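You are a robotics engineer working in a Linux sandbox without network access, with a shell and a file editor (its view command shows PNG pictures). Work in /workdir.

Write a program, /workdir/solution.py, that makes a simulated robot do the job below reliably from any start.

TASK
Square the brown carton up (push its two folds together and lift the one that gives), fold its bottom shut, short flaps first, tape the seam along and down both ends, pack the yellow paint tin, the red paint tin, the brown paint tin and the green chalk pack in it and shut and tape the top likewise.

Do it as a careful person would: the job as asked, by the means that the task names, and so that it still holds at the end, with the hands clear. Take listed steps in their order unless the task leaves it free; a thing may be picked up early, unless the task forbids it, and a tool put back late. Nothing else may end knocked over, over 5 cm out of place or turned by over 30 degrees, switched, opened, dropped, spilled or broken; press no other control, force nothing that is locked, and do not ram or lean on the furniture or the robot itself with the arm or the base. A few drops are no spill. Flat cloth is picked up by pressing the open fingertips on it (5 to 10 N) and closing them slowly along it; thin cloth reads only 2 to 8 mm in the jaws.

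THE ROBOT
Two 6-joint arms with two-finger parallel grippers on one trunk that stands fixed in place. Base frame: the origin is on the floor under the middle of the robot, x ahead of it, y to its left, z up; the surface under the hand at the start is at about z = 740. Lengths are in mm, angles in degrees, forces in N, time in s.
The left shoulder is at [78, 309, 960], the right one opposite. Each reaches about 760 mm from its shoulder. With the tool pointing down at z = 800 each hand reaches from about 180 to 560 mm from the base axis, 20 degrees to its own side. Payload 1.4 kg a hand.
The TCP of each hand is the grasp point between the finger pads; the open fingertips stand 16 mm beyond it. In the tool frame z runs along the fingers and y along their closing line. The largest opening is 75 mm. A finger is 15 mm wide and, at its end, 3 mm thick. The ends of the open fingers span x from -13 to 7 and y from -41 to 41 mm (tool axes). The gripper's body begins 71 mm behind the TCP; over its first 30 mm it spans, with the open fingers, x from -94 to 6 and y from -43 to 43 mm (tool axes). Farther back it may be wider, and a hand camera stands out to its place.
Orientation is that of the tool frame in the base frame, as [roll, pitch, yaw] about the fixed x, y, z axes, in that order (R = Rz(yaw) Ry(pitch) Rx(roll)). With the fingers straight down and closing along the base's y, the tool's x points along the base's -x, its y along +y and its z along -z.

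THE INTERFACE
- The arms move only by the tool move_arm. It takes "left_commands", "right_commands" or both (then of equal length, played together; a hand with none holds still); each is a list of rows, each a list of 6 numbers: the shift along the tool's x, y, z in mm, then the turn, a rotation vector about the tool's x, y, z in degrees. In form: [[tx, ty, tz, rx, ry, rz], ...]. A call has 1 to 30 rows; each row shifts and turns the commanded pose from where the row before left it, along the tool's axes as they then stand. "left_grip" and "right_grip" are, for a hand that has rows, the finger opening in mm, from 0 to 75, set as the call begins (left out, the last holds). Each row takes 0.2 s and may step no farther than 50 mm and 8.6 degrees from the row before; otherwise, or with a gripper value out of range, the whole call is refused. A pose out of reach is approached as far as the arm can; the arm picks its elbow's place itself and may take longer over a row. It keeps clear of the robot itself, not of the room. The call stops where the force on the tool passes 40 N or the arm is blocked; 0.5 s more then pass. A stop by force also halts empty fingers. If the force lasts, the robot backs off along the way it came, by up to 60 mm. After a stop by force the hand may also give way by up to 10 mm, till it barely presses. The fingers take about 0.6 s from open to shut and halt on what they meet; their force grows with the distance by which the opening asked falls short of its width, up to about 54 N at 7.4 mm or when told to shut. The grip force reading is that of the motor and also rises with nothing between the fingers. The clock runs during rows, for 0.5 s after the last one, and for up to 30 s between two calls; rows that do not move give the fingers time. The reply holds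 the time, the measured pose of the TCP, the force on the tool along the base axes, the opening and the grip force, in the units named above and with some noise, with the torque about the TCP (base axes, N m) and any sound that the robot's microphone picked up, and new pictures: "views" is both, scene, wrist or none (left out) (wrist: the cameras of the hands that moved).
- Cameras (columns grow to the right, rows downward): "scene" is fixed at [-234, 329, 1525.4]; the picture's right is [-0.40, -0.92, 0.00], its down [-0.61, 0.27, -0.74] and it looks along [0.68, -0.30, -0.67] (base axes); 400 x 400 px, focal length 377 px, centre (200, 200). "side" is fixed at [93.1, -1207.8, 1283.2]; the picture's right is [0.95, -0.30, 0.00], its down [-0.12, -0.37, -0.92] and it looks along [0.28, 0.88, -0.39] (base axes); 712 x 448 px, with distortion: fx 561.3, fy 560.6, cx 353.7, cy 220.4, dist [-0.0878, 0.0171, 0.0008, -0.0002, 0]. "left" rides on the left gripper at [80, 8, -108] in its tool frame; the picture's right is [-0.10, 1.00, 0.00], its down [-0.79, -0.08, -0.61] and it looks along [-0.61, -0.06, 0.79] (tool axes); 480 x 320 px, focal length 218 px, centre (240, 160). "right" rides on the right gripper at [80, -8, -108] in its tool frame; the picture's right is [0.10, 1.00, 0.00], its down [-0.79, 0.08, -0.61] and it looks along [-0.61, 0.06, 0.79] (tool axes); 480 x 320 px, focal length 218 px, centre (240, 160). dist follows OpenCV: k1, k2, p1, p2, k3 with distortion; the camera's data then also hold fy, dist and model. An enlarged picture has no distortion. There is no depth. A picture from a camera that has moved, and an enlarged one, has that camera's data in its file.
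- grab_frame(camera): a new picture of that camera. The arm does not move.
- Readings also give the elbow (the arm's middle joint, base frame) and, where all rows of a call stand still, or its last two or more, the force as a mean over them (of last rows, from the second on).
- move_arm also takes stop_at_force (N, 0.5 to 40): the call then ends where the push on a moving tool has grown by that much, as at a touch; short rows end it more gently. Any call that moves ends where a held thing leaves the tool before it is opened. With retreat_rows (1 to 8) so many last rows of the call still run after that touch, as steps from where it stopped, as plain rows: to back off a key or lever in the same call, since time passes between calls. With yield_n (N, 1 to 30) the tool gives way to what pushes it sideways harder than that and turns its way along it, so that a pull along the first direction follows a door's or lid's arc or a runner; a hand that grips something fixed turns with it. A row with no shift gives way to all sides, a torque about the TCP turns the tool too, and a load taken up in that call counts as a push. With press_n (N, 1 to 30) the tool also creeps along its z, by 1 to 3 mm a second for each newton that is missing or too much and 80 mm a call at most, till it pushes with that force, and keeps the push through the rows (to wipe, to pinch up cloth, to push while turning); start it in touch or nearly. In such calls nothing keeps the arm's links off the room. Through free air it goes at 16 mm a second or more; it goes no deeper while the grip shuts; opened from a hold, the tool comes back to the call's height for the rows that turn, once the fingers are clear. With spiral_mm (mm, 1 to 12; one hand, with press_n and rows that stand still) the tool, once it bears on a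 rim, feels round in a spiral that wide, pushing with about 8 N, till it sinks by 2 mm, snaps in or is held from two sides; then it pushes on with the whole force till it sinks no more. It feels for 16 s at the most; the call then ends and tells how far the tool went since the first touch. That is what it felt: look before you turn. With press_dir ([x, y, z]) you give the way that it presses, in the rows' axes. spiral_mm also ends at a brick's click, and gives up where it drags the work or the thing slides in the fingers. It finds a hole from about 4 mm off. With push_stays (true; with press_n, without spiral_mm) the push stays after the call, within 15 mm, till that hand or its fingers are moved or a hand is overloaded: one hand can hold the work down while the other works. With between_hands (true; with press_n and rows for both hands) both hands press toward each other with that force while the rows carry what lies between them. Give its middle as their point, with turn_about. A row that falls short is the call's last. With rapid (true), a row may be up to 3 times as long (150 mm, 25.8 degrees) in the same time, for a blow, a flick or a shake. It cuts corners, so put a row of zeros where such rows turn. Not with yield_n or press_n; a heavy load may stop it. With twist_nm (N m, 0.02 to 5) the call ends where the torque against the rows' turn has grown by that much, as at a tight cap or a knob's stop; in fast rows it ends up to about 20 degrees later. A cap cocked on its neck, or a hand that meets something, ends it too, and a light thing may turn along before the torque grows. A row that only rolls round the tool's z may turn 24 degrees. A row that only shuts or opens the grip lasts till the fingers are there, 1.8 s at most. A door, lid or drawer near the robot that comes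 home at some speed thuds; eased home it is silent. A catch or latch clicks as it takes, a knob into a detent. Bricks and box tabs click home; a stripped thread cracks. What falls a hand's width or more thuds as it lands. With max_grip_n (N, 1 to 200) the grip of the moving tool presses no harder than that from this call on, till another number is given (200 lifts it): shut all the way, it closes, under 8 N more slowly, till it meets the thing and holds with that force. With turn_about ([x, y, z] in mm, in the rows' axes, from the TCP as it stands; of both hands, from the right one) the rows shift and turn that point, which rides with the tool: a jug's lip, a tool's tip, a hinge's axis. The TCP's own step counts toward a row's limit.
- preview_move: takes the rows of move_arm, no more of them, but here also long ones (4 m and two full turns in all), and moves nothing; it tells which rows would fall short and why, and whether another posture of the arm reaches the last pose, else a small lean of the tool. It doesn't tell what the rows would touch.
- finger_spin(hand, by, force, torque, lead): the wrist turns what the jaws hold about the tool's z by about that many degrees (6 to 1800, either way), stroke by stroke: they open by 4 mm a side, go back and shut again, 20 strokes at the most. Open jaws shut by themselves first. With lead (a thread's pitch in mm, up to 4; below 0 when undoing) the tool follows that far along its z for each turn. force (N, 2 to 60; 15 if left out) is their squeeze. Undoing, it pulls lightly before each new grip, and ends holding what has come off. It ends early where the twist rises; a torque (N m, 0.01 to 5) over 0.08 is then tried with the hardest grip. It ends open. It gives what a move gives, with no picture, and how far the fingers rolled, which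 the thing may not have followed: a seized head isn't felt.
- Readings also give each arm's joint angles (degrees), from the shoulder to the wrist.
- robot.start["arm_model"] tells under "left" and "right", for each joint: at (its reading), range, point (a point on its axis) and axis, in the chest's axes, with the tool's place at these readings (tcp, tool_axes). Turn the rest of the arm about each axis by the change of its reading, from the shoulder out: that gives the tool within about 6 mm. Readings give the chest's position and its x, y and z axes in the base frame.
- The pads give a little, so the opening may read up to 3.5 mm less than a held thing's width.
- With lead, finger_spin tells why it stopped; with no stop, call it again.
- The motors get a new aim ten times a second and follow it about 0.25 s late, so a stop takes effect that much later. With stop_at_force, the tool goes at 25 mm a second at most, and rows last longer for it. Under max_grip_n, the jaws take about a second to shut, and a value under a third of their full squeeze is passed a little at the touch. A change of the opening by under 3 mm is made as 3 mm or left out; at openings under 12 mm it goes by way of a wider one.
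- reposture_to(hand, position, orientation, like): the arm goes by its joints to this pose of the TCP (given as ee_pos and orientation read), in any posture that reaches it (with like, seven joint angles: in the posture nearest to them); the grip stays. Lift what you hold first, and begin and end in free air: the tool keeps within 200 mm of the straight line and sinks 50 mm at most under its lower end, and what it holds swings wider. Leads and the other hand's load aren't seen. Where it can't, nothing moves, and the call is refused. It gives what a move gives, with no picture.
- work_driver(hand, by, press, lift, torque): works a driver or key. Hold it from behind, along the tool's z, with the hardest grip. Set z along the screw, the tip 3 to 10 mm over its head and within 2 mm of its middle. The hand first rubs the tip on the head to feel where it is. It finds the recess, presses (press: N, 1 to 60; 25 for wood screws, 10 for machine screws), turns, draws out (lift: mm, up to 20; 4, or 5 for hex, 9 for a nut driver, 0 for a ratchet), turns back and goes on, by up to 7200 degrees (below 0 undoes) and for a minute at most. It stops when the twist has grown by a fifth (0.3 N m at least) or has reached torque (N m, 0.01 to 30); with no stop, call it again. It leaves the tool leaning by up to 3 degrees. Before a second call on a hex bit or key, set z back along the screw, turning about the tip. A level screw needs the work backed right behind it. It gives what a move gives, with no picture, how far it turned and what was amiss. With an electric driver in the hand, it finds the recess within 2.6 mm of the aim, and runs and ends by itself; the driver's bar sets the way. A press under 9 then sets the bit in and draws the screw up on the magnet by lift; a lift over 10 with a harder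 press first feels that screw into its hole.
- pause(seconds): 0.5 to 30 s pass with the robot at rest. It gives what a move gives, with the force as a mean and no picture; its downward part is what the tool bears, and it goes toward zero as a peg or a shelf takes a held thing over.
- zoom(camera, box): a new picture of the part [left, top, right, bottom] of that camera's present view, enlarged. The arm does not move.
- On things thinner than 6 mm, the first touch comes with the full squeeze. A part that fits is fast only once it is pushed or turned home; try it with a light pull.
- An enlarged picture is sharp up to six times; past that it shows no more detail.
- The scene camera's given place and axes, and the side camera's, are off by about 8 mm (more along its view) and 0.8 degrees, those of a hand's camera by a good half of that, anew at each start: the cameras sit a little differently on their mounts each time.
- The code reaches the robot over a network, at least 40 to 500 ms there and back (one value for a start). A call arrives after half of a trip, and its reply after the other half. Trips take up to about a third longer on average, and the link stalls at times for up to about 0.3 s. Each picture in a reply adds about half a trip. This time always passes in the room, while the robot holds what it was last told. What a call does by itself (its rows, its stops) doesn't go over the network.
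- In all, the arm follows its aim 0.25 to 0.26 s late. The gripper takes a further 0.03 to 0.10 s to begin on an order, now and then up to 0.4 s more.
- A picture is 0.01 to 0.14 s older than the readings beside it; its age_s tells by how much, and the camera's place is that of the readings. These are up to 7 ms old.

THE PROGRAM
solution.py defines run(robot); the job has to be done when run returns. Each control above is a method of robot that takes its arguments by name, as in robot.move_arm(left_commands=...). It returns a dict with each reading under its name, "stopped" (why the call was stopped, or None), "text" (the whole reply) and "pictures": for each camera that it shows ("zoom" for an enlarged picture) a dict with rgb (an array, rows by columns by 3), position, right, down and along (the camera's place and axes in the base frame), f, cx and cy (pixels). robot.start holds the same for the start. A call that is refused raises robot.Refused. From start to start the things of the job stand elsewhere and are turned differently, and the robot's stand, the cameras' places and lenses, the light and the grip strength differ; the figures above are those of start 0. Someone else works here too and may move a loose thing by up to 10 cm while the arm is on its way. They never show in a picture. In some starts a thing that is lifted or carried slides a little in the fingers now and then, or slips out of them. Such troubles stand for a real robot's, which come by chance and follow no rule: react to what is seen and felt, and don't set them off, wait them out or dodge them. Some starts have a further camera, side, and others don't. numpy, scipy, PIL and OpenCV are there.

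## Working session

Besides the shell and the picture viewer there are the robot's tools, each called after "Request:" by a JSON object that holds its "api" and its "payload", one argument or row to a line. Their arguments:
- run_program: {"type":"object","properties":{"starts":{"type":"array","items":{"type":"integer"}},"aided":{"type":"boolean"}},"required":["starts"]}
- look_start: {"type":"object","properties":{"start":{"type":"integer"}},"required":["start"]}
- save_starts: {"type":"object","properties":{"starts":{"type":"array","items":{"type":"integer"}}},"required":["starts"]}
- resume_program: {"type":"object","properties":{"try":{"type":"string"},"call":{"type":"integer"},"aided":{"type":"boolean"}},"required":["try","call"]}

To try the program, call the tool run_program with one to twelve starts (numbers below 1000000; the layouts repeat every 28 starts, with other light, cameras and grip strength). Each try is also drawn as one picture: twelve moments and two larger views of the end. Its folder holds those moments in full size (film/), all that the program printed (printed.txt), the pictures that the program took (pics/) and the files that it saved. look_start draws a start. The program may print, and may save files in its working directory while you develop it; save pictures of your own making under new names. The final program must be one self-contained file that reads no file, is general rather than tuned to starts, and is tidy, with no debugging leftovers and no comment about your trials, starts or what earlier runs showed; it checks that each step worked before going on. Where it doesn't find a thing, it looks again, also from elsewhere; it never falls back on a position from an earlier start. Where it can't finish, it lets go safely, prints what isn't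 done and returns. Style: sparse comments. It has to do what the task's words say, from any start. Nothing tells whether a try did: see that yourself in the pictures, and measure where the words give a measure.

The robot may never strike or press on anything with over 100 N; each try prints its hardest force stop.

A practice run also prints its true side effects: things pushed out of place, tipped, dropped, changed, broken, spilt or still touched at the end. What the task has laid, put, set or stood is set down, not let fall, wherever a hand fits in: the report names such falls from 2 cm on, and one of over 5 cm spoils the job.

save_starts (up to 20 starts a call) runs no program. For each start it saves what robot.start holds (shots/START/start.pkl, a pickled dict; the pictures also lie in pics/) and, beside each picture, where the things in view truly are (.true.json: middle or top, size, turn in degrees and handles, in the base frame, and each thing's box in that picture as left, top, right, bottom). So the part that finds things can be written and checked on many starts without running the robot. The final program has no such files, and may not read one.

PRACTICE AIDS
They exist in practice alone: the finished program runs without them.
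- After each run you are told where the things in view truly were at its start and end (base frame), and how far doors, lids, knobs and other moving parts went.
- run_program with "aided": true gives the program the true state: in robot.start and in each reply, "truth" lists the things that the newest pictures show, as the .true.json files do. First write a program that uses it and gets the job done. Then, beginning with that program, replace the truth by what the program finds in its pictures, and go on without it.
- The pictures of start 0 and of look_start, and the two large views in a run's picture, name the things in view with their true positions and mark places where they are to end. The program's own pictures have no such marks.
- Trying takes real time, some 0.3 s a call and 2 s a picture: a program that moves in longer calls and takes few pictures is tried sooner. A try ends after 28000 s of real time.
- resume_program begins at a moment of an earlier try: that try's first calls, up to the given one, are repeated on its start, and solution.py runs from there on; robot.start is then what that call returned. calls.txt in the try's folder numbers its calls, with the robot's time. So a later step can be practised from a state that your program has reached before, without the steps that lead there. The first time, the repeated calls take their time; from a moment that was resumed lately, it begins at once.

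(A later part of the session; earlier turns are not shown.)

```bash
cd /workdir; cat src/10_base.py
```

```text
from contextlib import suppress
from dataclasses import dataclass, replace
from functools import lru_cache, partial
from itertools import product

import cv2
import numpy as np
from scipy.spatial.transform import Rotation

TABLE = 740.0
SIDE = {'left': 1, 'right': -1}
OTHER = {'left': 'right', 'right': 'left'}
LIMITS = np.array([[-148, 173], [-88, 118], [37, 175], [-88, 88], [2, 178], [-118, 118]], float)
STIFFNESS = np.array([80, 80, 80, 10.5, 10.5, 10])
DOWN = np.diag([-1.0, 1.0, -1.0])
TIP = np.array([0.0, 0.0, 16.0])
PAD = np.array([-3.0, 0.0, 16.0])
EDGE = np.array([0.0, 3.0, 16.0])
UP = np.array([0.0, 0.0, 1.0])
STEP_PRICE = 0.6


class Trouble(Exception):
    pass


def V(*a):
    return np.array(a, float)


def unit(v):
    return v / np.linalg.norm(v, axis=-1, keepdims=True)


def sin(a):
    return np.sin(np.radians(a))


def cos(a):
    return np.cos(np.radians(a))


def atan(y, x):
    return np.degrees(np.arctan2(y, x))


def wrap(a, period=360):
    return (a + period / 2) % period - period / 2


def Rx(a):
    return np.array([[1, 0, 0], [0, cos(a), -sin(a)], [0, sin(a), cos(a)]])


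def Ry(a):
    return np.array([[cos(a), 0, sin(a)], [0, 1, 0], [-sin(a), 0, cos(a)]])


def Rz(a):
    return np.array([[cos(a), -sin(a), 0], [sin(a), cos(a), 0], [0, 0, 1]])


def turn(vector):
    return cv2.Rodrigues(np.radians(np.array(vector, float)))[0]


def rotvec(R):
    return Rotation.from_matrix(R).as_rotvec(degrees=True)


class Pose:
    """A frame, with the force (N) and moment (N m) that a hand is to exert there."""

    def __init__(self, p, R=np.eye(3), wrench=np.zeros(6)):
        self.p, self.R, self.wrench = np.array(p, float), R, wrench

    def __matmul__(self, other):
        return Pose(self.p + self.R @ other.p, self.R @ other.R)

    def __call__(self, *point):
        return np.asarray(point[0] if len(point) == 1 else point, float) @ self.R.T + self.p

    def inverse(self):
        return Pose(-self.R.T @ self.p, self.R.T)

    def moved(self, *by):
        return Pose(self.p + (by[0] if len(by) == 1 else V(*by)), self.R, self.wrench)

    def pushing(self, force, at=TIP):
        force = np.asarray(force, float)
        return Pose(self.p, self.R, self.wrench + np.r_[force, np.cross(self.R @ at / 1000, force)])

    def twisting(self, moment):
        return Pose(self.p, self.R, self.wrench + np.r_[0, 0, 0, moment])

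    def toward(self, other, t):
        return Pose(self.p + t * (other.p - self.p), turn(t * rotvec(other.R @ self.R.T)) @ self.R,
                    self.wrench + t * (other.wrench - self.wrench))


def rows_between(a, b, step, swing):
    """A change of force counts as a way too, since the soft arm covers it as long as it touches nothing."""
    force = np.linalg.norm((b.wrench - a.wrench)[:3])
    way, angle = np.linalg.norm(b.p - a.p) + 3 * force, np.linalg.norm(rotvec(b.R @ a.R.T))
    return int(np.ceil(max(way / step, angle / swing, force / 3, 1)))


def place(point, R, at=TIP):
    return Pose(point - R @ np.asarray(at, float), R)


def level(x, y, yaw=0, z=TABLE):
    return Pose((x, y, z), Rz(yaw))


def hand(heading, tilt):
    """Fingers down, then swung forward by tilt toward the heading."""
    return Rz(heading) @ Ry(-tilt) @ DOWN


def best_of(options, margins):
    """The option whose smallest margin is the greatest, and that margin."""
    best, most = None, -np.inf
    for option in options:
        low = np.inf
        for margin in margins(option):
            low = min(low, margin)
            if low <= most:
                break
        else:
            best, most = option, low
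    return best, most


def nearest(margins, centre, steps, counts, enough=10):
    """Like best_of, on a grid round the centre, where each step from it has its price."""
    def priced(k):
        price = STEP_PRICE * np.linalg.norm(k)
        yield enough - price
        yield from (margin - price for margin in margins(np.add(centre, np.multiply(k, steps))))

    k, margin = best_of(sorted(product(*(range(-n, n + 1) for n in counts)), key=np.linalg.norm), priced)
    return np.add(centre, np.multiply(k, steps)), margin + STEP_PRICE * np.linalg.norm(k)


# ---------------------------------------------------------------- arms

def chain(side, q):
    s = SIDE[side]
    base = V(60, 300 * s, 960)
    R = Rz(-s * q[0])
    points, axes = [base, base + 20 * R[:, 0]], [-s * UP] + [R[:, 1]] * 3
    for angle, link in zip(q[1:4], ((0, 0, 264), (-60, 0, 245), (0, 0, 74))):
        R = R @ Ry(angle)
        points.append(points[-1] + R @ link)
    axes.append(-s * R[:, 0])
    R = R @ Rx(-s * (q[4] - 90)) @ Rz(-s * q[5])
    points.append(points[-1])
    axes.append(-s * R[:, 2])
    return Pose(points[-1] + R @ (44, 0, 166.3), R), np.array(points), np.array(axes)


def fk(side, q):
    return chain(side, q)[0]


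def ik(side, pose):
    s = SIDE[side]
    wrist = pose(-44, 0, -166.3) - V(60, 300 * s, 960)
    bearing = atan(wrist[1], wrist[0])
    M = Rz(-bearing) @ pose.R
    yaw = -np.degrees(np.arcsin(np.clip(M[1, 2], -1, 1)))
    pitch = wrap(atan(M[0, 2], M[2, 2]) - 120) + 120
    N = Rx(-yaw) @ Ry(-pitch) @ M
    x, y = np.hypot(*wrist[:2]) - 20 - 74 * sin(pitch), wrist[2] - 74 * cos(pitch)
    upper, fore = 264, np.hypot(60, 245)
    c = (x * x + y * y - upper ** 2 - fore ** 2) / (2 * upper * fore)
    bend = np.degrees(np.arccos(np.clip(c, -1, 1)))
    shoulder = atan(x, y) - atan(fore * sin(bend), upper + fore * cos(bend))
    elbow = bend + 13.76 - 200 * max(0, c - 1)
    return V(-s * bearing, shoulder, elbow, pitch - shoulder - elbow, 90 - s * yaw, -s * atan(N[1, 0], N[0, 0]))


def torques(side, q, wrench):
    tool, points, axes = chain(side, q)
    return (axes * (np.cross((tool.p - points) / 1000, wrench[:3]) + wrench[3:])).sum(1)


def sag(q):
    """How far the links give under the arm's own weight."""
    upper, fore, hand = sin(np.cumsum(q[1:4]) - (0, 14, 0)) * (8.0, 4.6, 1.45)
    return V(0, 0.05 * (upper + fore + hand), 0.05 * (fore + hand), 0.13 * hand, 0, 0)


def slack(q):
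    return float(np.minimum(q - LIMITS[:, 0], LIMITS[:, 1] - q).min())


FINGER = np.array([[0, 2, 11, 6], [-2, 3, -2, 8], [-7, 5, -18, 12], [-10, 8, -36, 16], [-45, 4, -46, 14],
                   [-72, 4, -54, 12], [-90, 4, -58, 8], [-4, 17, -57, 12]], float)
PALM = np.array([[x, y, -76, 20] for x in (-14, -44, -74) for y in (-23, 23)] +
                [[-44, 0, z, 32] for z in (-110, -140, -170)] +
                [[x, 0, -120, 8] for x in (0, 20, 40, 60)] + [[87, 0, -114, 20]], float)


def hand_balls(width):
    finger = FINGER + (0, width / 2, 0, 0)
    return np.vstack([finger, finger * (1, -1, 1, 1), PALM])


SHUT, OPEN, NOTHING = hand_balls(0), hand_balls(75), np.zeros((0, 4))
LATTICE = V(*product(np.linspace(-1, 1, 7), np.linspace(-1, 1, 7), (-1, 0, 1)))


class Block:
    def __init__(self, pose, *half):
        self.pose, self.half = pose, V(*half)

    def gap(self, balls):
        d = np.abs((balls[:, :3] - self.pose.p) @ self.pose.R) - self.half
        return (np.linalg.norm(np.maximum(d, 0), axis=1) + np.minimum(d.max(1), 0) - balls[:, 3]).min()

    @property
    def balls(self):
        return np.c_[self.pose(LATTICE * self.half), np.zeros(len(LATTICE))]


def height(balls):
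    return (balls[:, 2] - balls[:, 3]).min() - TABLE


def gap_between(a, b):
    return (np.linalg.norm(a[:, None, :3] - b[None, :, :3], axis=2) - a[:, None, 3] - b[None, :, 3]).min()


def find_way(start, goal, gap, room=25):
    """Joint postures from start to goal that keep clear, by two random trees grown toward each other."""
    ends = [(q, min(gap(q) - 3, room)) for q in (start, goal)]

    def free(a, b):
        n = int(np.abs(b - a).max() / 2.5) + 1
        for k in np.random.default_rng(n).permutation(n):
            q = a + (b - a) * (k + 1) / n
            if gap(q) < min([room] + [g + max(0, np.abs(q - e).max() - 8) for e, g in ends]):
                return False
        return True

    if free(start, goal):
        return [goal]
    rng = np.random.default_rng(0)
    trees = [[[start]], [[goal]]]
    for i in range(1500):
        own, other = trees[i % 2], trees[1 - i % 2]
        aim = np.clip(start + (goal - start) * rng.random() + rng.normal(0, 15 + i / 20, 6), *(LIMITS + (4, -4)).T)
        near = min(own, key=lambda way: np.linalg.norm(way[-1] - aim))
        q = near[-1] + (aim - near[-1]) * min(1, 35 / np.linalg.norm(aim - near[-1]))
        if not free(near[-1], q):
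            continue
        own.append(near + [q])
        link = min(other, key=lambda way: np.linalg.norm(way[-1] - q))
        if free(q, link[-1]):
            rest = (own[-1] + link[::-1])[::1 - 2 * (i % 2)]
            way = [start]
            while len(rest) > 1:
                rest = rest[next(k for k in range(len(rest) - 1, 0, -1) if k == 1 or free(rest[0], rest[k])):]
                way.append(rest[0])
            return way[1:]
    raise Trouble('no clear way for the arm')


class Arm:
    def __init__(self, side, reply):
        self.side = side
        self.offset, self.base = np.zeros(6), np.zeros(3)
        self.friction = V(0.5, 0.55, 0.5, 0.3, 0.3, 0.3)
        self.load, self.held = None, NOTHING
        self.read(reply)
        self.reset()
        picture = reply['pictures'][side]
        axes = Rotation.from_matrix(np.c_[picture['right'], picture['down'], picture['along']]).as_matrix()
        self.mount = self.reading.inverse() @ Pose(picture['position'], axes)

    def read(self, reply):
        h = self.side
        R = Rotation.from_euler('xyz', reply[h + '_orientation'], degrees=True).as_matrix()
        self.reading = Pose(reply[h + '_ee_pos'], R)
        self.q = ik(h, self.reading)
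        self.force = np.array(reply.get(h + '_mean force', reply[h + '_contact_force']), float)
        self.width = reply[h + '_gripper_width']

    def reset(self):
        self.command, self.aim = self.reading, self.pose
        self.q_aim, self.heading, self.bias = self.q, np.zeros(6), np.zeros(6)

    def true(self, q):
        return fk(self.side, q + self.offset + sag(q)).moved(self.base)

    @property
    def pose(self):
        return self.true(self.q)

    def joints(self, pose):
        q = ik(self.side, pose.moved(-self.base)) - self.offset
        return q - sag(q)

    def balls(self, q, shape=None):
        """The hand and the arm as rows of centre and radius."""
        shape = np.vstack([hand_balls(self.width), self.held]) if shape is None else shape
        tool, p, axes = chain(self.side, q + self.offset)
        out = SIDE[self.side] * axes[4]
        arm = [p[4] + 40 * out, p[4] + 68 * out, (p[3] + p[4]) / 2 + 55 * out, p[3]]
        arm += [p[2] + k * (p[3] - p[2]) for k in (0, 0.25, 0.5, 0.75)]
        return np.c_[np.vstack([tool(shape[:, :3]), arm]) + self.base, np.r_[shape[:, 3], 32, 32, 25, 42, 60, 55, 50, 45]]

    def steer(self, pose):
        """The command that makes the soft joints rest at this pose under its wrench, their load and friction."""
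        if self.load:
            pose = pose.pushing(self.load[0] * UP, self.load[1])
        q = self.joints(pose)
        self.worst = min(getattr(self, 'worst', (99,)), (slack(q), *q.round()))  #DEV
        if slack(q) < -15:
            raise Trouble('out of reach')
        q = np.clip(q, *LIMITS.T)
        self.heading = np.clip(self.heading + (q - self.q_aim) / 0.3, -1, 1)
        self.bias = self.bias * np.exp(-np.abs(q - self.q_aim).max() / 30)
        self.q_aim = q
        q = q + self.bias + self.heading * self.friction + np.degrees(torques(self.side, q, pose.wrench) / STIFFNESS)
        return fk(self.side, np.clip(q, *LIMITS.T))

    def trim(self):
        error = self.q_aim - self.q
        wrong = np.abs(error) > 0.06
        self.heading = np.where(wrong & (self.heading * np.sign(error) < 0.6), 0.6 * np.sign(error), self.heading)
        self.bias = np.clip(self.bias + wrong * error, -2.5, 2.5)

    def row(self, command):
        step = self.command.inverse() @ command
        self.command = command
        return np.r_[step.p, rotvec(step.R)]


class Body:
    def __init__(self, robot):
        self.robot, self.reply = robot, robot.start
        self.arms = {h: Arm(h, robot.start) for h in SIDE}
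        self.left, self.right = self.arms['left'], self.arms['right']
        self.blocks = {}

    def take(self, reply):
        self.reply = reply
        for arm in self.arms.values():
            arm.read(reply)
        return reply

    def move(self, left=None, right=None, step=30.0, swing=6.0, rest=0, **options):
        """Leads the hands through their poses in step."""
        ways = {h: list(w) if isinstance(w, (list, tuple)) else [w]
                for h, w in (('left', left), ('right', right)) if w is not None}
        for h in SIDE:
            if h + '_grip' in options:
                ways.setdefault(h, [self.arms[h].aim])
        commands = {h: [] for h in ways}
        for i in range(max(map(len, ways.values()))):
            legs = {h: (self.arms[h].aim, w[min(i, len(w) - 1)]) for h, w in ways.items()}
            n = max(rows_between(a, b, step, swing) for a, b in legs.values())
            for h, (a, b) in legs.items():
                commands[h] += [self.arms[h].steer(a.toward(b, k / n)) for k in range(1, n + 1)]
                self.arms[h].aim = b
        self.send(commands, rest, **options)

    def gap(self, side, width=0, ignore=()):
        """How far a posture keeps from the table, the things and the robot itself."""
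        arm, other = self.arms[side], self.arms[OTHER[side]]
        shape, others = np.vstack([hand_balls(max(arm.width, width)), arm.held]), other.balls(other.q)
        blocks = [block for name, block in self.blocks.items() if name not in ignore]

        def gap(q):
            own = arm.balls(q, shape)
            upper_arm = np.linspace((60, 300 * SIDE[side], 930, 42), (*own[-4, :3], 42), 7)
            return min([height(own), gap_between(own, others) - 10, gap_between(own[:len(shape)], upper_arm)] +
                       [block.gap(own) for block in blocks])
        return gap

    def room(self, *ignore, **hands):
        """The least of the joints' slack (degrees) and half the gaps (mm) that these poses and hand shapes leave."""
        found, shapes = [], []
        for side, (pose, shape) in hands.items():
            q = self.arms[side].joints(pose)
            if slack(q) < -6:
                return slack(q)
            shapes.append(self.arms[side].balls(q, shape))
            found += [slack(q)] + [block.gap(shapes[-1]) / 2 for name, block in self.blocks.items()
                                   if name != 'carton' and name not in ignore]
        return min(found + [(gap_between(*shapes) - 5) / 1.5] if len(shapes) == 2 else found)

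    def travel(self, side, pose, grip=None, ignore=(), **options):
        arm = self.arms[side]
        goal = np.clip(arm.joints(pose), *LIMITS.T)
        if grip is not None:
            options[side + '_grip'] = grip
        for _ in range(2):
            way = [arm.q_aim] + find_way(arm.q_aim, goal, self.gap(side, grip or 0, ignore))
            poses = []
            for a, b in zip(way, way[1:]):
                n = int(max(np.abs(b - a).max() / 7, np.linalg.norm(arm.true(b).p - arm.true(a).p) / 40)) + 1
                poses += [arm.true(a + (b - a) * k / n) for k in range(1, n + 1)]
            self.move(**{side: poses}, step=48, swing=8.3, **options)
            if np.abs(arm.q - goal).max() < 4:
                return
            print('TRAVEL AGAIN', side, arm.q - goal)  #DEV
            arm.reset()
        raise Trouble('the arm does not get where it is sent')

    def settle(self, *hands, within=0.7):
        """Takes out what the joints fall short of their aim in free air."""
        for _ in range(5):
            arms = [a for a in map(self.arms.get, hands) if np.linalg.norm(a.pose.p - a.aim.p) > within]
            if not arms:
                break
            for arm in arms:
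                arm.trim()
            self.move(**{arm.side: arm.aim for arm in arms})

    def grip(self, side, width):
        self.move(**{side: [self.arms[side].aim] * 4, side + '_grip': width})
        return self.arms[side].width

    def send(self, commands, rest=0, **options):
        rows = {h: [] for h in commands}
        for poses in zip(*commands.values()):
            starts = [self.arms[h].command for h in commands]
            n = max(rows_between(a, b, 49, 8.4) for a, b in zip(starts, poses))
            for h, a, b in zip(commands, starts, poses):
                rows[h] += [self.arms[h].row(a.toward(b, k / n)).tolist() for k in range(1, n + 1)]
        for h in rows:
            rows[h] += [[0.0] * 6] * rest
        count = len(next(iter(rows.values())))
        for i in range(0, count, 30):
            reply = self.take(self.robot.move_arm(**{h + '_commands': r[i:i + 30] for h, r in rows.items()}, **options))
            short = [text for key, text in reply.items() if 'out of reach' in key]
            if short: print('SHORT', self.robot.n, short)  #DEV
            if reply['stopped'] or any('other arm' in text for text in short):
                print('STOP', reply['stopped'])  #DEV
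                for h in rows:
                    self.arms[h].reset()
                raise Trouble(f'the arm was stopped ({reply["stopped"] or "by the other arm"})')
```

```bash
cd /workdir; cat src/20_sight.py
```

```text
# ---------------------------------------------------------------- sight

SHEET = Pose((0, -96.5, 0), Rx(63))
FLAT = 2.2


def ramp(x, low, high):
    return np.clip((x - low) / (high - low), 0, 1)


def sample(image, pixels):
    flat = (pixels.reshape(-1, pixels.shape[-2], 2) - 0.5).astype(np.float32)
    values = cv2.remap(image, flat, None, cv2.INTER_LINEAR)
    return values.reshape(pixels.shape[:-1] + image.shape[2:])


class View:
    """A hand camera's picture, with a map for each colour, judged against the pale table."""

    def __init__(self, picture, arm):
        self.arm, self.q = arm, arm.q
        self.f, self.centre = picture['f'], V(picture['cx'], picture['cy'])
        self.rgb = cv2.GaussianBlur(picture['rgb'].astype(np.float32), (0, 0), 0.7)
        tone = np.log(self.rgb + 4)
        tone -= np.median(tone[tone[..., 2] >= np.percentile(tone[..., 2], 88)], axis=0)
        a, b, light = tone[..., 0] - tone[..., 1], tone[..., 1] - tone[..., 2], tone.mean(2)
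        hue, depth = atan(b, a), np.hypot(a, b)

        def colour(low, high, pale, deep):
            off = np.abs(wrap(hue - (low + high) / 2)) - (high - low) / 2
            return ramp(off, 10, 0) * ramp(depth, pale, deep)

        self.maps = {
            'card': colour(44, 70, 0.08, 0.28),
            'tape': colour(48, 68, 0.42, 0.55),
            'yellow': colour(72, 90, 0.3, 0.7) * ramp(light, -1.3, -1.0),
            'red': colour(-8, 15, 0.15, 0.4),
            'brown': colour(24, 40, 0.08, 0.25) * ramp(light, -0.2, -0.45),
            'green': colour(112, 150, 0.12, 0.35),
            'pale': ramp(depth, 0.2, 0.12) * ramp(light, -0.6, -0.4),
            'ink': ramp(light, -0.2, -0.45)}
        robot = np.uint8((light < -0.9) & (b < 0.08) & (a < 0.08))
        self.light, self.shown = light, np.float32(1 - cv2.dilate(cv2.erode(robot, np.ones((5, 5))), np.ones((11, 11))))

    def camera(self):
        return self.arm.true(self.q) @ self.arm.mount

    def project(self, points):
        p = self.camera().inverse()(points)
        return self.centre + self.f * p[..., :2] / np.maximum(p[..., 2:], 1)

    def outline(self, parts):
        """Points along the silhouette of convex parts: the two corners that each lies between, its share and normal."""
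        pixels = self.project(np.vstack(parts))
        starts = np.cumsum([0] + [len(part) for part in parts])
        hulls = [i + cv2.convexHull(np.float32(pixels[i:j]), returnPoints=False)[:, 0] for i, j in zip(starts, starts[1:])]
        rows = []
        for hull in hulls:
            for i, j in zip(hull, np.roll(hull, -1)):
                n = int(min(np.linalg.norm(pixels[j] - pixels[i]), 600) / 5 + 0.7)
                rows += [(i, j, (k + 0.5) / n) for k in range(n)]
        i, j, t = np.reshape(rows, (-1, 3)).T
        i, j, t = np.int32(i), np.int32(j), t[:, None]
        corners = np.vstack(parts)
        points = self.project(corners[i] * (1 - t) + corners[j] * t)
        normals = unit(pixels[j] - pixels[i]) @ [[0, -1], [1, 0]]
        keep = ((points > 2) & (points < 2 * self.centre - 2)).all(1)
        for hull in hulls:
            edges = pixels[np.roll(hull, -1)] - pixels[hull]
            for out in (1, 3):
                spokes = (points + out * normals)[:, None] - pixels[hull]
                keep &= (spokes[..., 0] * edges[:, 1] - spokes[..., 1] * edges[:, 0]).max(1) > 0
        return i[keep], j[keep], t[keep], points[keep], normals[keep]

    def edges(self, parts, colour, reach):
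        """The outline's points that have an edge of this colour within reach, with where it lies, and their share."""
        i, j, t, points, normals = self.outline(parts)
        if not len(i):
            return i, j, t, points, normals, 0
        steps = np.arange(-reach - 4, reach + 4.1, 0.5)
        lines = points[:, None] + steps[:, None] * normals[:, None]
        like, shown = sample(self.maps[colour], lines), sample(self.shown, lines)
        window = lambda values, start: np.stack([values[:, start + k:len(steps) - 16 + start + k] for k in range(6)])
        clear = np.minimum(window(shown, 1).min(0), window(shown, 10).min(0)) > 0.9
        score = (window(like, 1).mean(0) - window(like, 10).mean(0)) * clear
        best = (score * (1 - 0.4 * (steps[8:-8] / reach) ** 2)).argmax(1)
        good = score[np.arange(len(i)), best] > 0.35
        near = points + steps[8 + best, None] * normals
        fine = np.arange(-3, 3.1, 0.25)
        rgb = sample(self.rgb, near[:, None] + fine[:, None] * normals[:, None])
        slope = np.einsum('nkc,nc->nk', rgb[:, 4:] - rgb[:, :-4], rgb[:, -1] - rgb[:, 0])
        weight = np.maximum(slope - 0.6 * slope.max(1, keepdims=True), 1e-6)
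        found = near + (weight @ fine[2:-2] / weight.sum(1))[:, None] * normals
        return i[good], j[good], t[good], found[good], normals[good], clear[:, len(steps) // 2 - 8].sum()


def fit(views, shape, colour, x, spread, reaches=(25, 16, 10, 6, 4, 2.5)):
    """Fits the silhouette of shape(x) to the views. Returns x and the share of the outline that is seen there."""
    x, spread = np.array(x, float), np.array(spread, float)
    prior = x.copy()
    for reach in reaches:
        parts = shape(x)
        matches = [view.edges(parts, colour, reach) for view in views]

        def misses(x):
            corners = np.vstack(shape(x))
            return np.concatenate([((view.project(corners[i] * (1 - t) + corners[j] * t) - found) * normals).sum(1)
                                   for view, (i, j, t, found, normals, _) in zip(views, matches)])

        miss = misses(x)
        slopes = np.stack([(misses(x + step) - miss) * 100 for step in np.diag(spread / 100)], 1)
        change = np.zeros(len(x))
        for _ in range(8):
            weighted = slopes.T / (1 + ((miss + slopes @ change) / (0.3 * reach)) ** 2) / max(4, reach)
            firmness = weighted @ slopes + np.eye(len(x))
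            change = -np.linalg.solve(firmness, weighted @ miss + (x - prior) / spread)
        x = x + change * spread
    miss = misses(x)
    fit.miss = miss  #DEV
    return x, (np.abs(miss) < 2).sum() / max(sum(m[-1] for m in matches), 15)


def colour_at(views, colour, points):
    """The mean of a colour over the views that show these points, and how many do."""
    total, count = 0, 0
    for view in views:
        pixels = view.project(points)
        shown = sample(view.shown, pixels)
        total, count = total + shown * sample(view.maps[colour], pixels), count + shown
    return total / np.maximum(count, 0.5), count


def hunt(views, colour, inside, outside, spots, yaws=(0,)):
    """The spot and yaw at which a pattern's inside points best show a colour and its outside points don't."""
    best = (-np.inf, None)
    for yaw in yaws:
        like = colour_at(views, colour, np.float32(spots[:, None] + np.vstack([inside, outside]) @ Rz(yaw).T))[0]
        scores = like[:, :len(inside)].mean(1) - like[:, len(inside):].mean(1)
        if scores.max() > best[0]:
            best = scores.max(), np.r_[spots[scores.argmax(), :2], yaw]
    return best


def grid(xs, ys, step):
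    return slab(np.arange(xs[0], xs[1] + 1, step), np.arange(ys[0], ys[1] + 1, step), [TABLE])


def around(spot, radius, step):
    return grid(spot[0] + V(-radius, radius), spot[1] + V(-radius, radius), step)


def slab(xs, ys, zs):
    return V(*[(x, y, z) for x in xs for y in ys for z in zs])


def drum(radius, zs, step=15):
    return V(*[(radius * cos(a), radius * sin(a), z) for a in range(0, 360, step) for z in zs])


@dataclass(frozen=True)
class Carton:
    """Where the carton rests and how it is folded.

    Its frame lies in the middle of the walls, x along the long ones and z toward the upper end. Roll is the turn
    from standing so, shear the angle between the walls. The flaps go round from the long one at -y; 0 is straight.
    """
    x: float
    y: float
    yaw: float
    roll: float = -90
    shear: float = FLAT
    upper: tuple = (0, 0, 0, 0)
    lower: tuple = (0, 0, 0, 0)

    def at(self, spot, **changes):
        return replace(self, x=spot[0], y=spot[1], yaw=spot[2], **changes)

    @property
    def spot(self):
        return V(self.x, self.y, self.yaw)

    @property
    def frame(self):
        R = Rz(self.yaw) @ Rx(-self.roll)
        return Pose((self.x, self.y, TABLE - (boards(self.shear, self.upper, self.lower) @ R[2]).min()), R)

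    @property
    def rim(self):
        return self.frame @ Pose((0, 0, 50.5))

    @property
    def parts(self):
        return list(self.frame(boards(self.shear, self.upper, self.lower)))

    @property
    def block(self):
        corners = boards(self.shear, self.upper, self.lower).reshape(-1, 3)
        low, high = corners.min(0), corners.max(0)
        return Block(self.frame @ Pose((low + high) / 2), *(high - low) / 2)


@lru_cache(200)
def boards(shear, upper, lower):
    lean = V(70 * cos(shear), 70 * sin(shear), 0)
    corners = V([-100, 0, 0], [100, 0, 0], [100, 0, 0], [-100, 0, 0]) + np.outer((-1, -1, 1, 1), lean)
    found = []
    for k, start in enumerate(corners):
        along = corners[(k + 1) % 4] - start
        width, wall = np.linalg.norm(along), Pose(start, Rz(atan(along[1], along[0])))
        found.append(wall(slab((-1.5, width + 1.5), (-3.5, 0), (-50.5, 50.5))))
        for end, angle in ((1, upper[k]), (-1, lower[k])):
            flap = wall @ Pose((0, 0, end * (50.5 - 3.5 * (k % 2))), Rx(-end * angle))
            found.append(flap(slab((3, width - 3), (-3.5, 0), (0, end * 71))))
    return np.array(found)


def find_carton(views, guess):
    """The carton near where it is thought to be, and the share of its outline that the views bear out."""
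    def carton(x):
        return guess.at(x, shear=x[3], upper=tuple(x[4:8]), lower=tuple(x[8:]))

    flat = guess.shear < 5
    spread = [30, 30, 10, 0.01 if flat else 12 if guess.shear < 60 else 3] + [0.01 if flat or abs(a - 90) < 0.1 else 8 for a in guess.upper]
    spread += [0.01 if flat or abs(a - 90) < 0.1 else 3 for a in guess.lower]
    x = np.r_[guess.spot, guess.shear, guess.upper, guess.lower]
    first = fit(views, lambda x: carton(x).parts, 'card', x, spread)
    if first[1] < 0.8:
        home = guess.at((0, 0, 0))
        walls = np.vstack(home.parts[::3]) - TABLE * UP
        inside = (walls - walls.mean(0)) * 0.9 + walls.mean(0)
        half = np.abs(np.vstack(home.parts)[:, :2]).max(0) + 15
        outside = np.vstack([slab((-half[0], half[0]), half[1] * V(-0.7, 0, 0.7), [0]),
                             slab(half[0] * V(-0.7, 0, 0.7), (-half[1], half[1]), [0])])
        x[:3] = hunt(views, 'card', inside, outside, around(guess.spot, 150, 10), guess.yaw + np.arange(-45, 46, 7.5))[1]
        first = max(first, fit(views, lambda x: carton(x).parts, 'card', x, spread), key=lambda found: found[1])
    return carton(first[0]), first[1]


def tape_shown(views, rim):
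    """How much of the seam and of each end below it differs from the card on both sides; None where no view tells."""
    parts = [(UP, slab(range(-90, 91, 10), [0], [3.5]))]
    parts += [(V(end, 0, 0), slab([103.5 * end], [0], range(-8, -37, -4))) for end in (1, -1)]
    for normal, line in parts:
        points, shares = rim(line + V(-42, -7, 7, 42)[:, None, None] * (0, 1, 0)), []
        for view in views:
            pixels = view.project(points)
            shown = sample(view.shown, pixels).min(0) > 0.9
            if shown.mean() > 0.5 and unit(rim.inverse()(view.camera().p) - line.mean(0)) @ normal > 0.25:
                tone = np.log(sample(view.rgb, pixels) + 4)
                contrast = np.linalg.norm(tone[1:3] - (tone[0] + tone[3]) / 2, axis=2).min(0)
                tape_shown.contrast.append(np.percentile(contrast[shown], (10, 50)).round(2).tolist())  #DEV
                shares.append(np.mean(contrast[shown] > 0.13))
        yield max(shares, default=None)
tape_shown.contrast = []  #DEV


def camera_place(views):
    """Where a hand's camera sits in the tool frame, from where it sees the tips of the open fingers."""
    view = views[0]
    light = cv2.resize(np.percentile([v.light for v in views], 75, axis=0), None, fx=4, fy=4)
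    across, sums = 0, 0
    for tip in V([4.8, -39.5, 13.3], [4.8, 39.5, 13.3]):
        x, y = np.int32(4 * view.project(view.arm.true(view.q)(tip)))
        rows, columns = np.nonzero(light[y - 130:y + 130, x - 160:x + 160] < -0.6)
        if len(rows) < 50 or rows.min() == 0:
            return None
        top = rows < rows.min() + 14
        pixel = V(columns[top].mean() + x - 159.5, rows[top].mean() + y - 129.5) / 4
        ray = unit(view.arm.mount.R @ V(*(pixel - view.centre), view.f))
        square = np.eye(3) - np.outer(ray, ray)
        across, sums = across + square, sums + square @ tip
    return np.linalg.solve(across, sums)


def fit_arms(views, spot):
    """Fits both arms' joint offsets, bases and camera mounts to pictures of the flat carton."""
    arms = list(dict.fromkeys(view.arm for view in views))
    mounts, spread = [], [30, 30, 6, 1]
    for arm in arms:
        seat = camera_place([view for view in views if view.arm is arm])
        mounts.append(Pose(arm.mount.p if seat is None else seat, arm.mount.R))
        spread += [1.2] * 3 + [3] * 3 + [10, 4, 8] + [5 if seat is None else 0.7] * 3 + [0.5] * 3

    def shape(x):
        for arm, mount, own in zip(arms, mounts, x[4:].reshape(len(arms), -1)):
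            arm.offset, arm.base, arm.mount = own[:6], own[6:9], mount @ Pose(own[9:12], turn(own[12:]))
        return [part + x[3] * unit((part - V(*x[:2], 0)) * (1, 1, 0)) for part in Carton(*x[:3]).parts]

    x, seen = fit(views, shape, 'card', np.r_[spot, np.zeros(len(spread) - 3)], spread, (50, 40, 30, 20, 12, 7, 4, 2.5))
    shape(x)
    return x[:3], seen


def find_flat(views):
    """The flat carton's x, y and yaw, roughly."""
    inside = slab((-150, -75, 0, 75, 150), (-100, -35, 35, 100), [8])
    outside = np.vstack([slab((-195, 195), (-100, -35, 35, 100), [8]), slab((-150, -75, 0, 75, 150), (-145, 145), [8])])
    _, x = hunt(views, 'card', inside, outside, grid((220, 720), (-480, 200), 20), range(-140, 40, 10))
    score, x = hunt(views, 'card', inside, outside, around(x, 30, 10), x[2] + np.arange(-9, 10, 3))
    return x if score > 0.4 else None


def turned_round(views, flat):
    """Whether the slots in the flat carton's upper layer show that it lies the other way round."""
    def slot(u):
        lines = level(*flat)(slab(u + np.arange(-6, 7), np.r_[-115:-55:10, 65:125:10], [10])).reshape(13, -1, 3)
        light = np.sum([sample(view.light * view.shown, view.project(lines)).mean(1) for view in views], axis=0)
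        return light.min() - np.median(light)

    return slot(30) < slot(-30)


def find_thing(views, name, spots, yaw=None):
    """A thing's x, y, yaw and the height at which it seems to stand, or None."""
    colour, yaws = name, range(-180, 180, 10) if yaw is None else yaw + V(0, -10, 10)
    if name == 'gun':
        colour, parts = 'red', [drum(37, (54, 55)), slab((-190, -64), (-34.5, -14), (15, 43))]
        inside = np.vstack([drum(22, [55], 90), slab((-180, -145, -110, -74), [-23], [35])])
        outside = np.vstack([drum(55, [55], 90), slab((-165, -105), (-60, 14), [35]), slab((-203, -52), [-23], [35])])
    elif name == 'green':
        yaws, parts = yaws[::2] if yaw is None else yaws, [slab((-37.5, 37.5), (-22.5, 22.5), (0, 26))]
        inside, outside = slab((-30, 0, 30), (-15, 15), [22]), np.vstack([slab((-25, 25), (-38, 38), [22]), drum(55, [22], 180)])
    else:
        yaws, parts = [0], [drum(24, (3.5, 38))]
        inside, outside = np.vstack([drum(16, [37], 60), [0, 0, 37]]), drum(40, [37], 45)
    score, x = hunt(views, colour, inside, outside, spots, yaws)
    find_thing.score, find_thing.seen = score, 0  #DEV
    if score < 0.35:
        return None
    spread, reaches = (8, 8, 10 if len(yaws) > 1 else 0.001, 3), (14, 9, 6, 4, 3, 3)[2 * (yaw is None):]
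    x, seen = fit(views, lambda x: [level(*x)(part) for part in parts], colour, [*x, TABLE], spread, reaches)
    find_thing.seen = seen  #DEV
    return x if seen > 0.35 else None


def find_leaflet(views):
    """The leaning leaflet's x, y and yaw, by its two rows of drawings."""
    inside = SHEET(slab(np.add.outer((-146, -49, 49, 146), (-22, 22)).ravel(), (65, 200), [0]))
    outside = SHEET(np.vstack([slab((-146, -49, 49, 146), (15, 122), [0]), slab((-205, 205), (65, 200), [0])]))
    _, x = hunt(views, 'ink', inside, outside, grid((550, 950), (-500, 200), 16), range(-130, -49, 8))
    score, x = hunt(views, 'ink', inside, outside, around(x, 20, 5), x[2] + np.arange(-8, 9, 2))
    find_leaflet.score = score  #DEV
    return x if score > 0.4 else None


def find_table(views, spot):
    """The outline of the table top on which this spot lies."""
    points = grid((100, 800), (-800, 800), 5).reshape(141, -1, 3)
    (pale, count), card = colour_at(views, 'pale', points), colour_at(views, 'card', points)[0]
    flat = np.hypot(*(points - spot)[..., :2].T).T < 100
    top = cv2.morphologyEx(np.uint8((pale > 0.6) | flat), cv2.MORPH_OPEN, np.ones((5, 5)))
    labels = cv2.connectedComponents(cv2.dilate(top, np.ones((3, 3))) | np.uint8((card > 0.6) & (points[..., 1] < spot[1] + 250)))[1]
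    mine = (labels == np.median(labels[flat])) & (pale > 0.6) & (top > 0)
    return cv2.convexHull(np.float32(points[mine][:, :2]))
```

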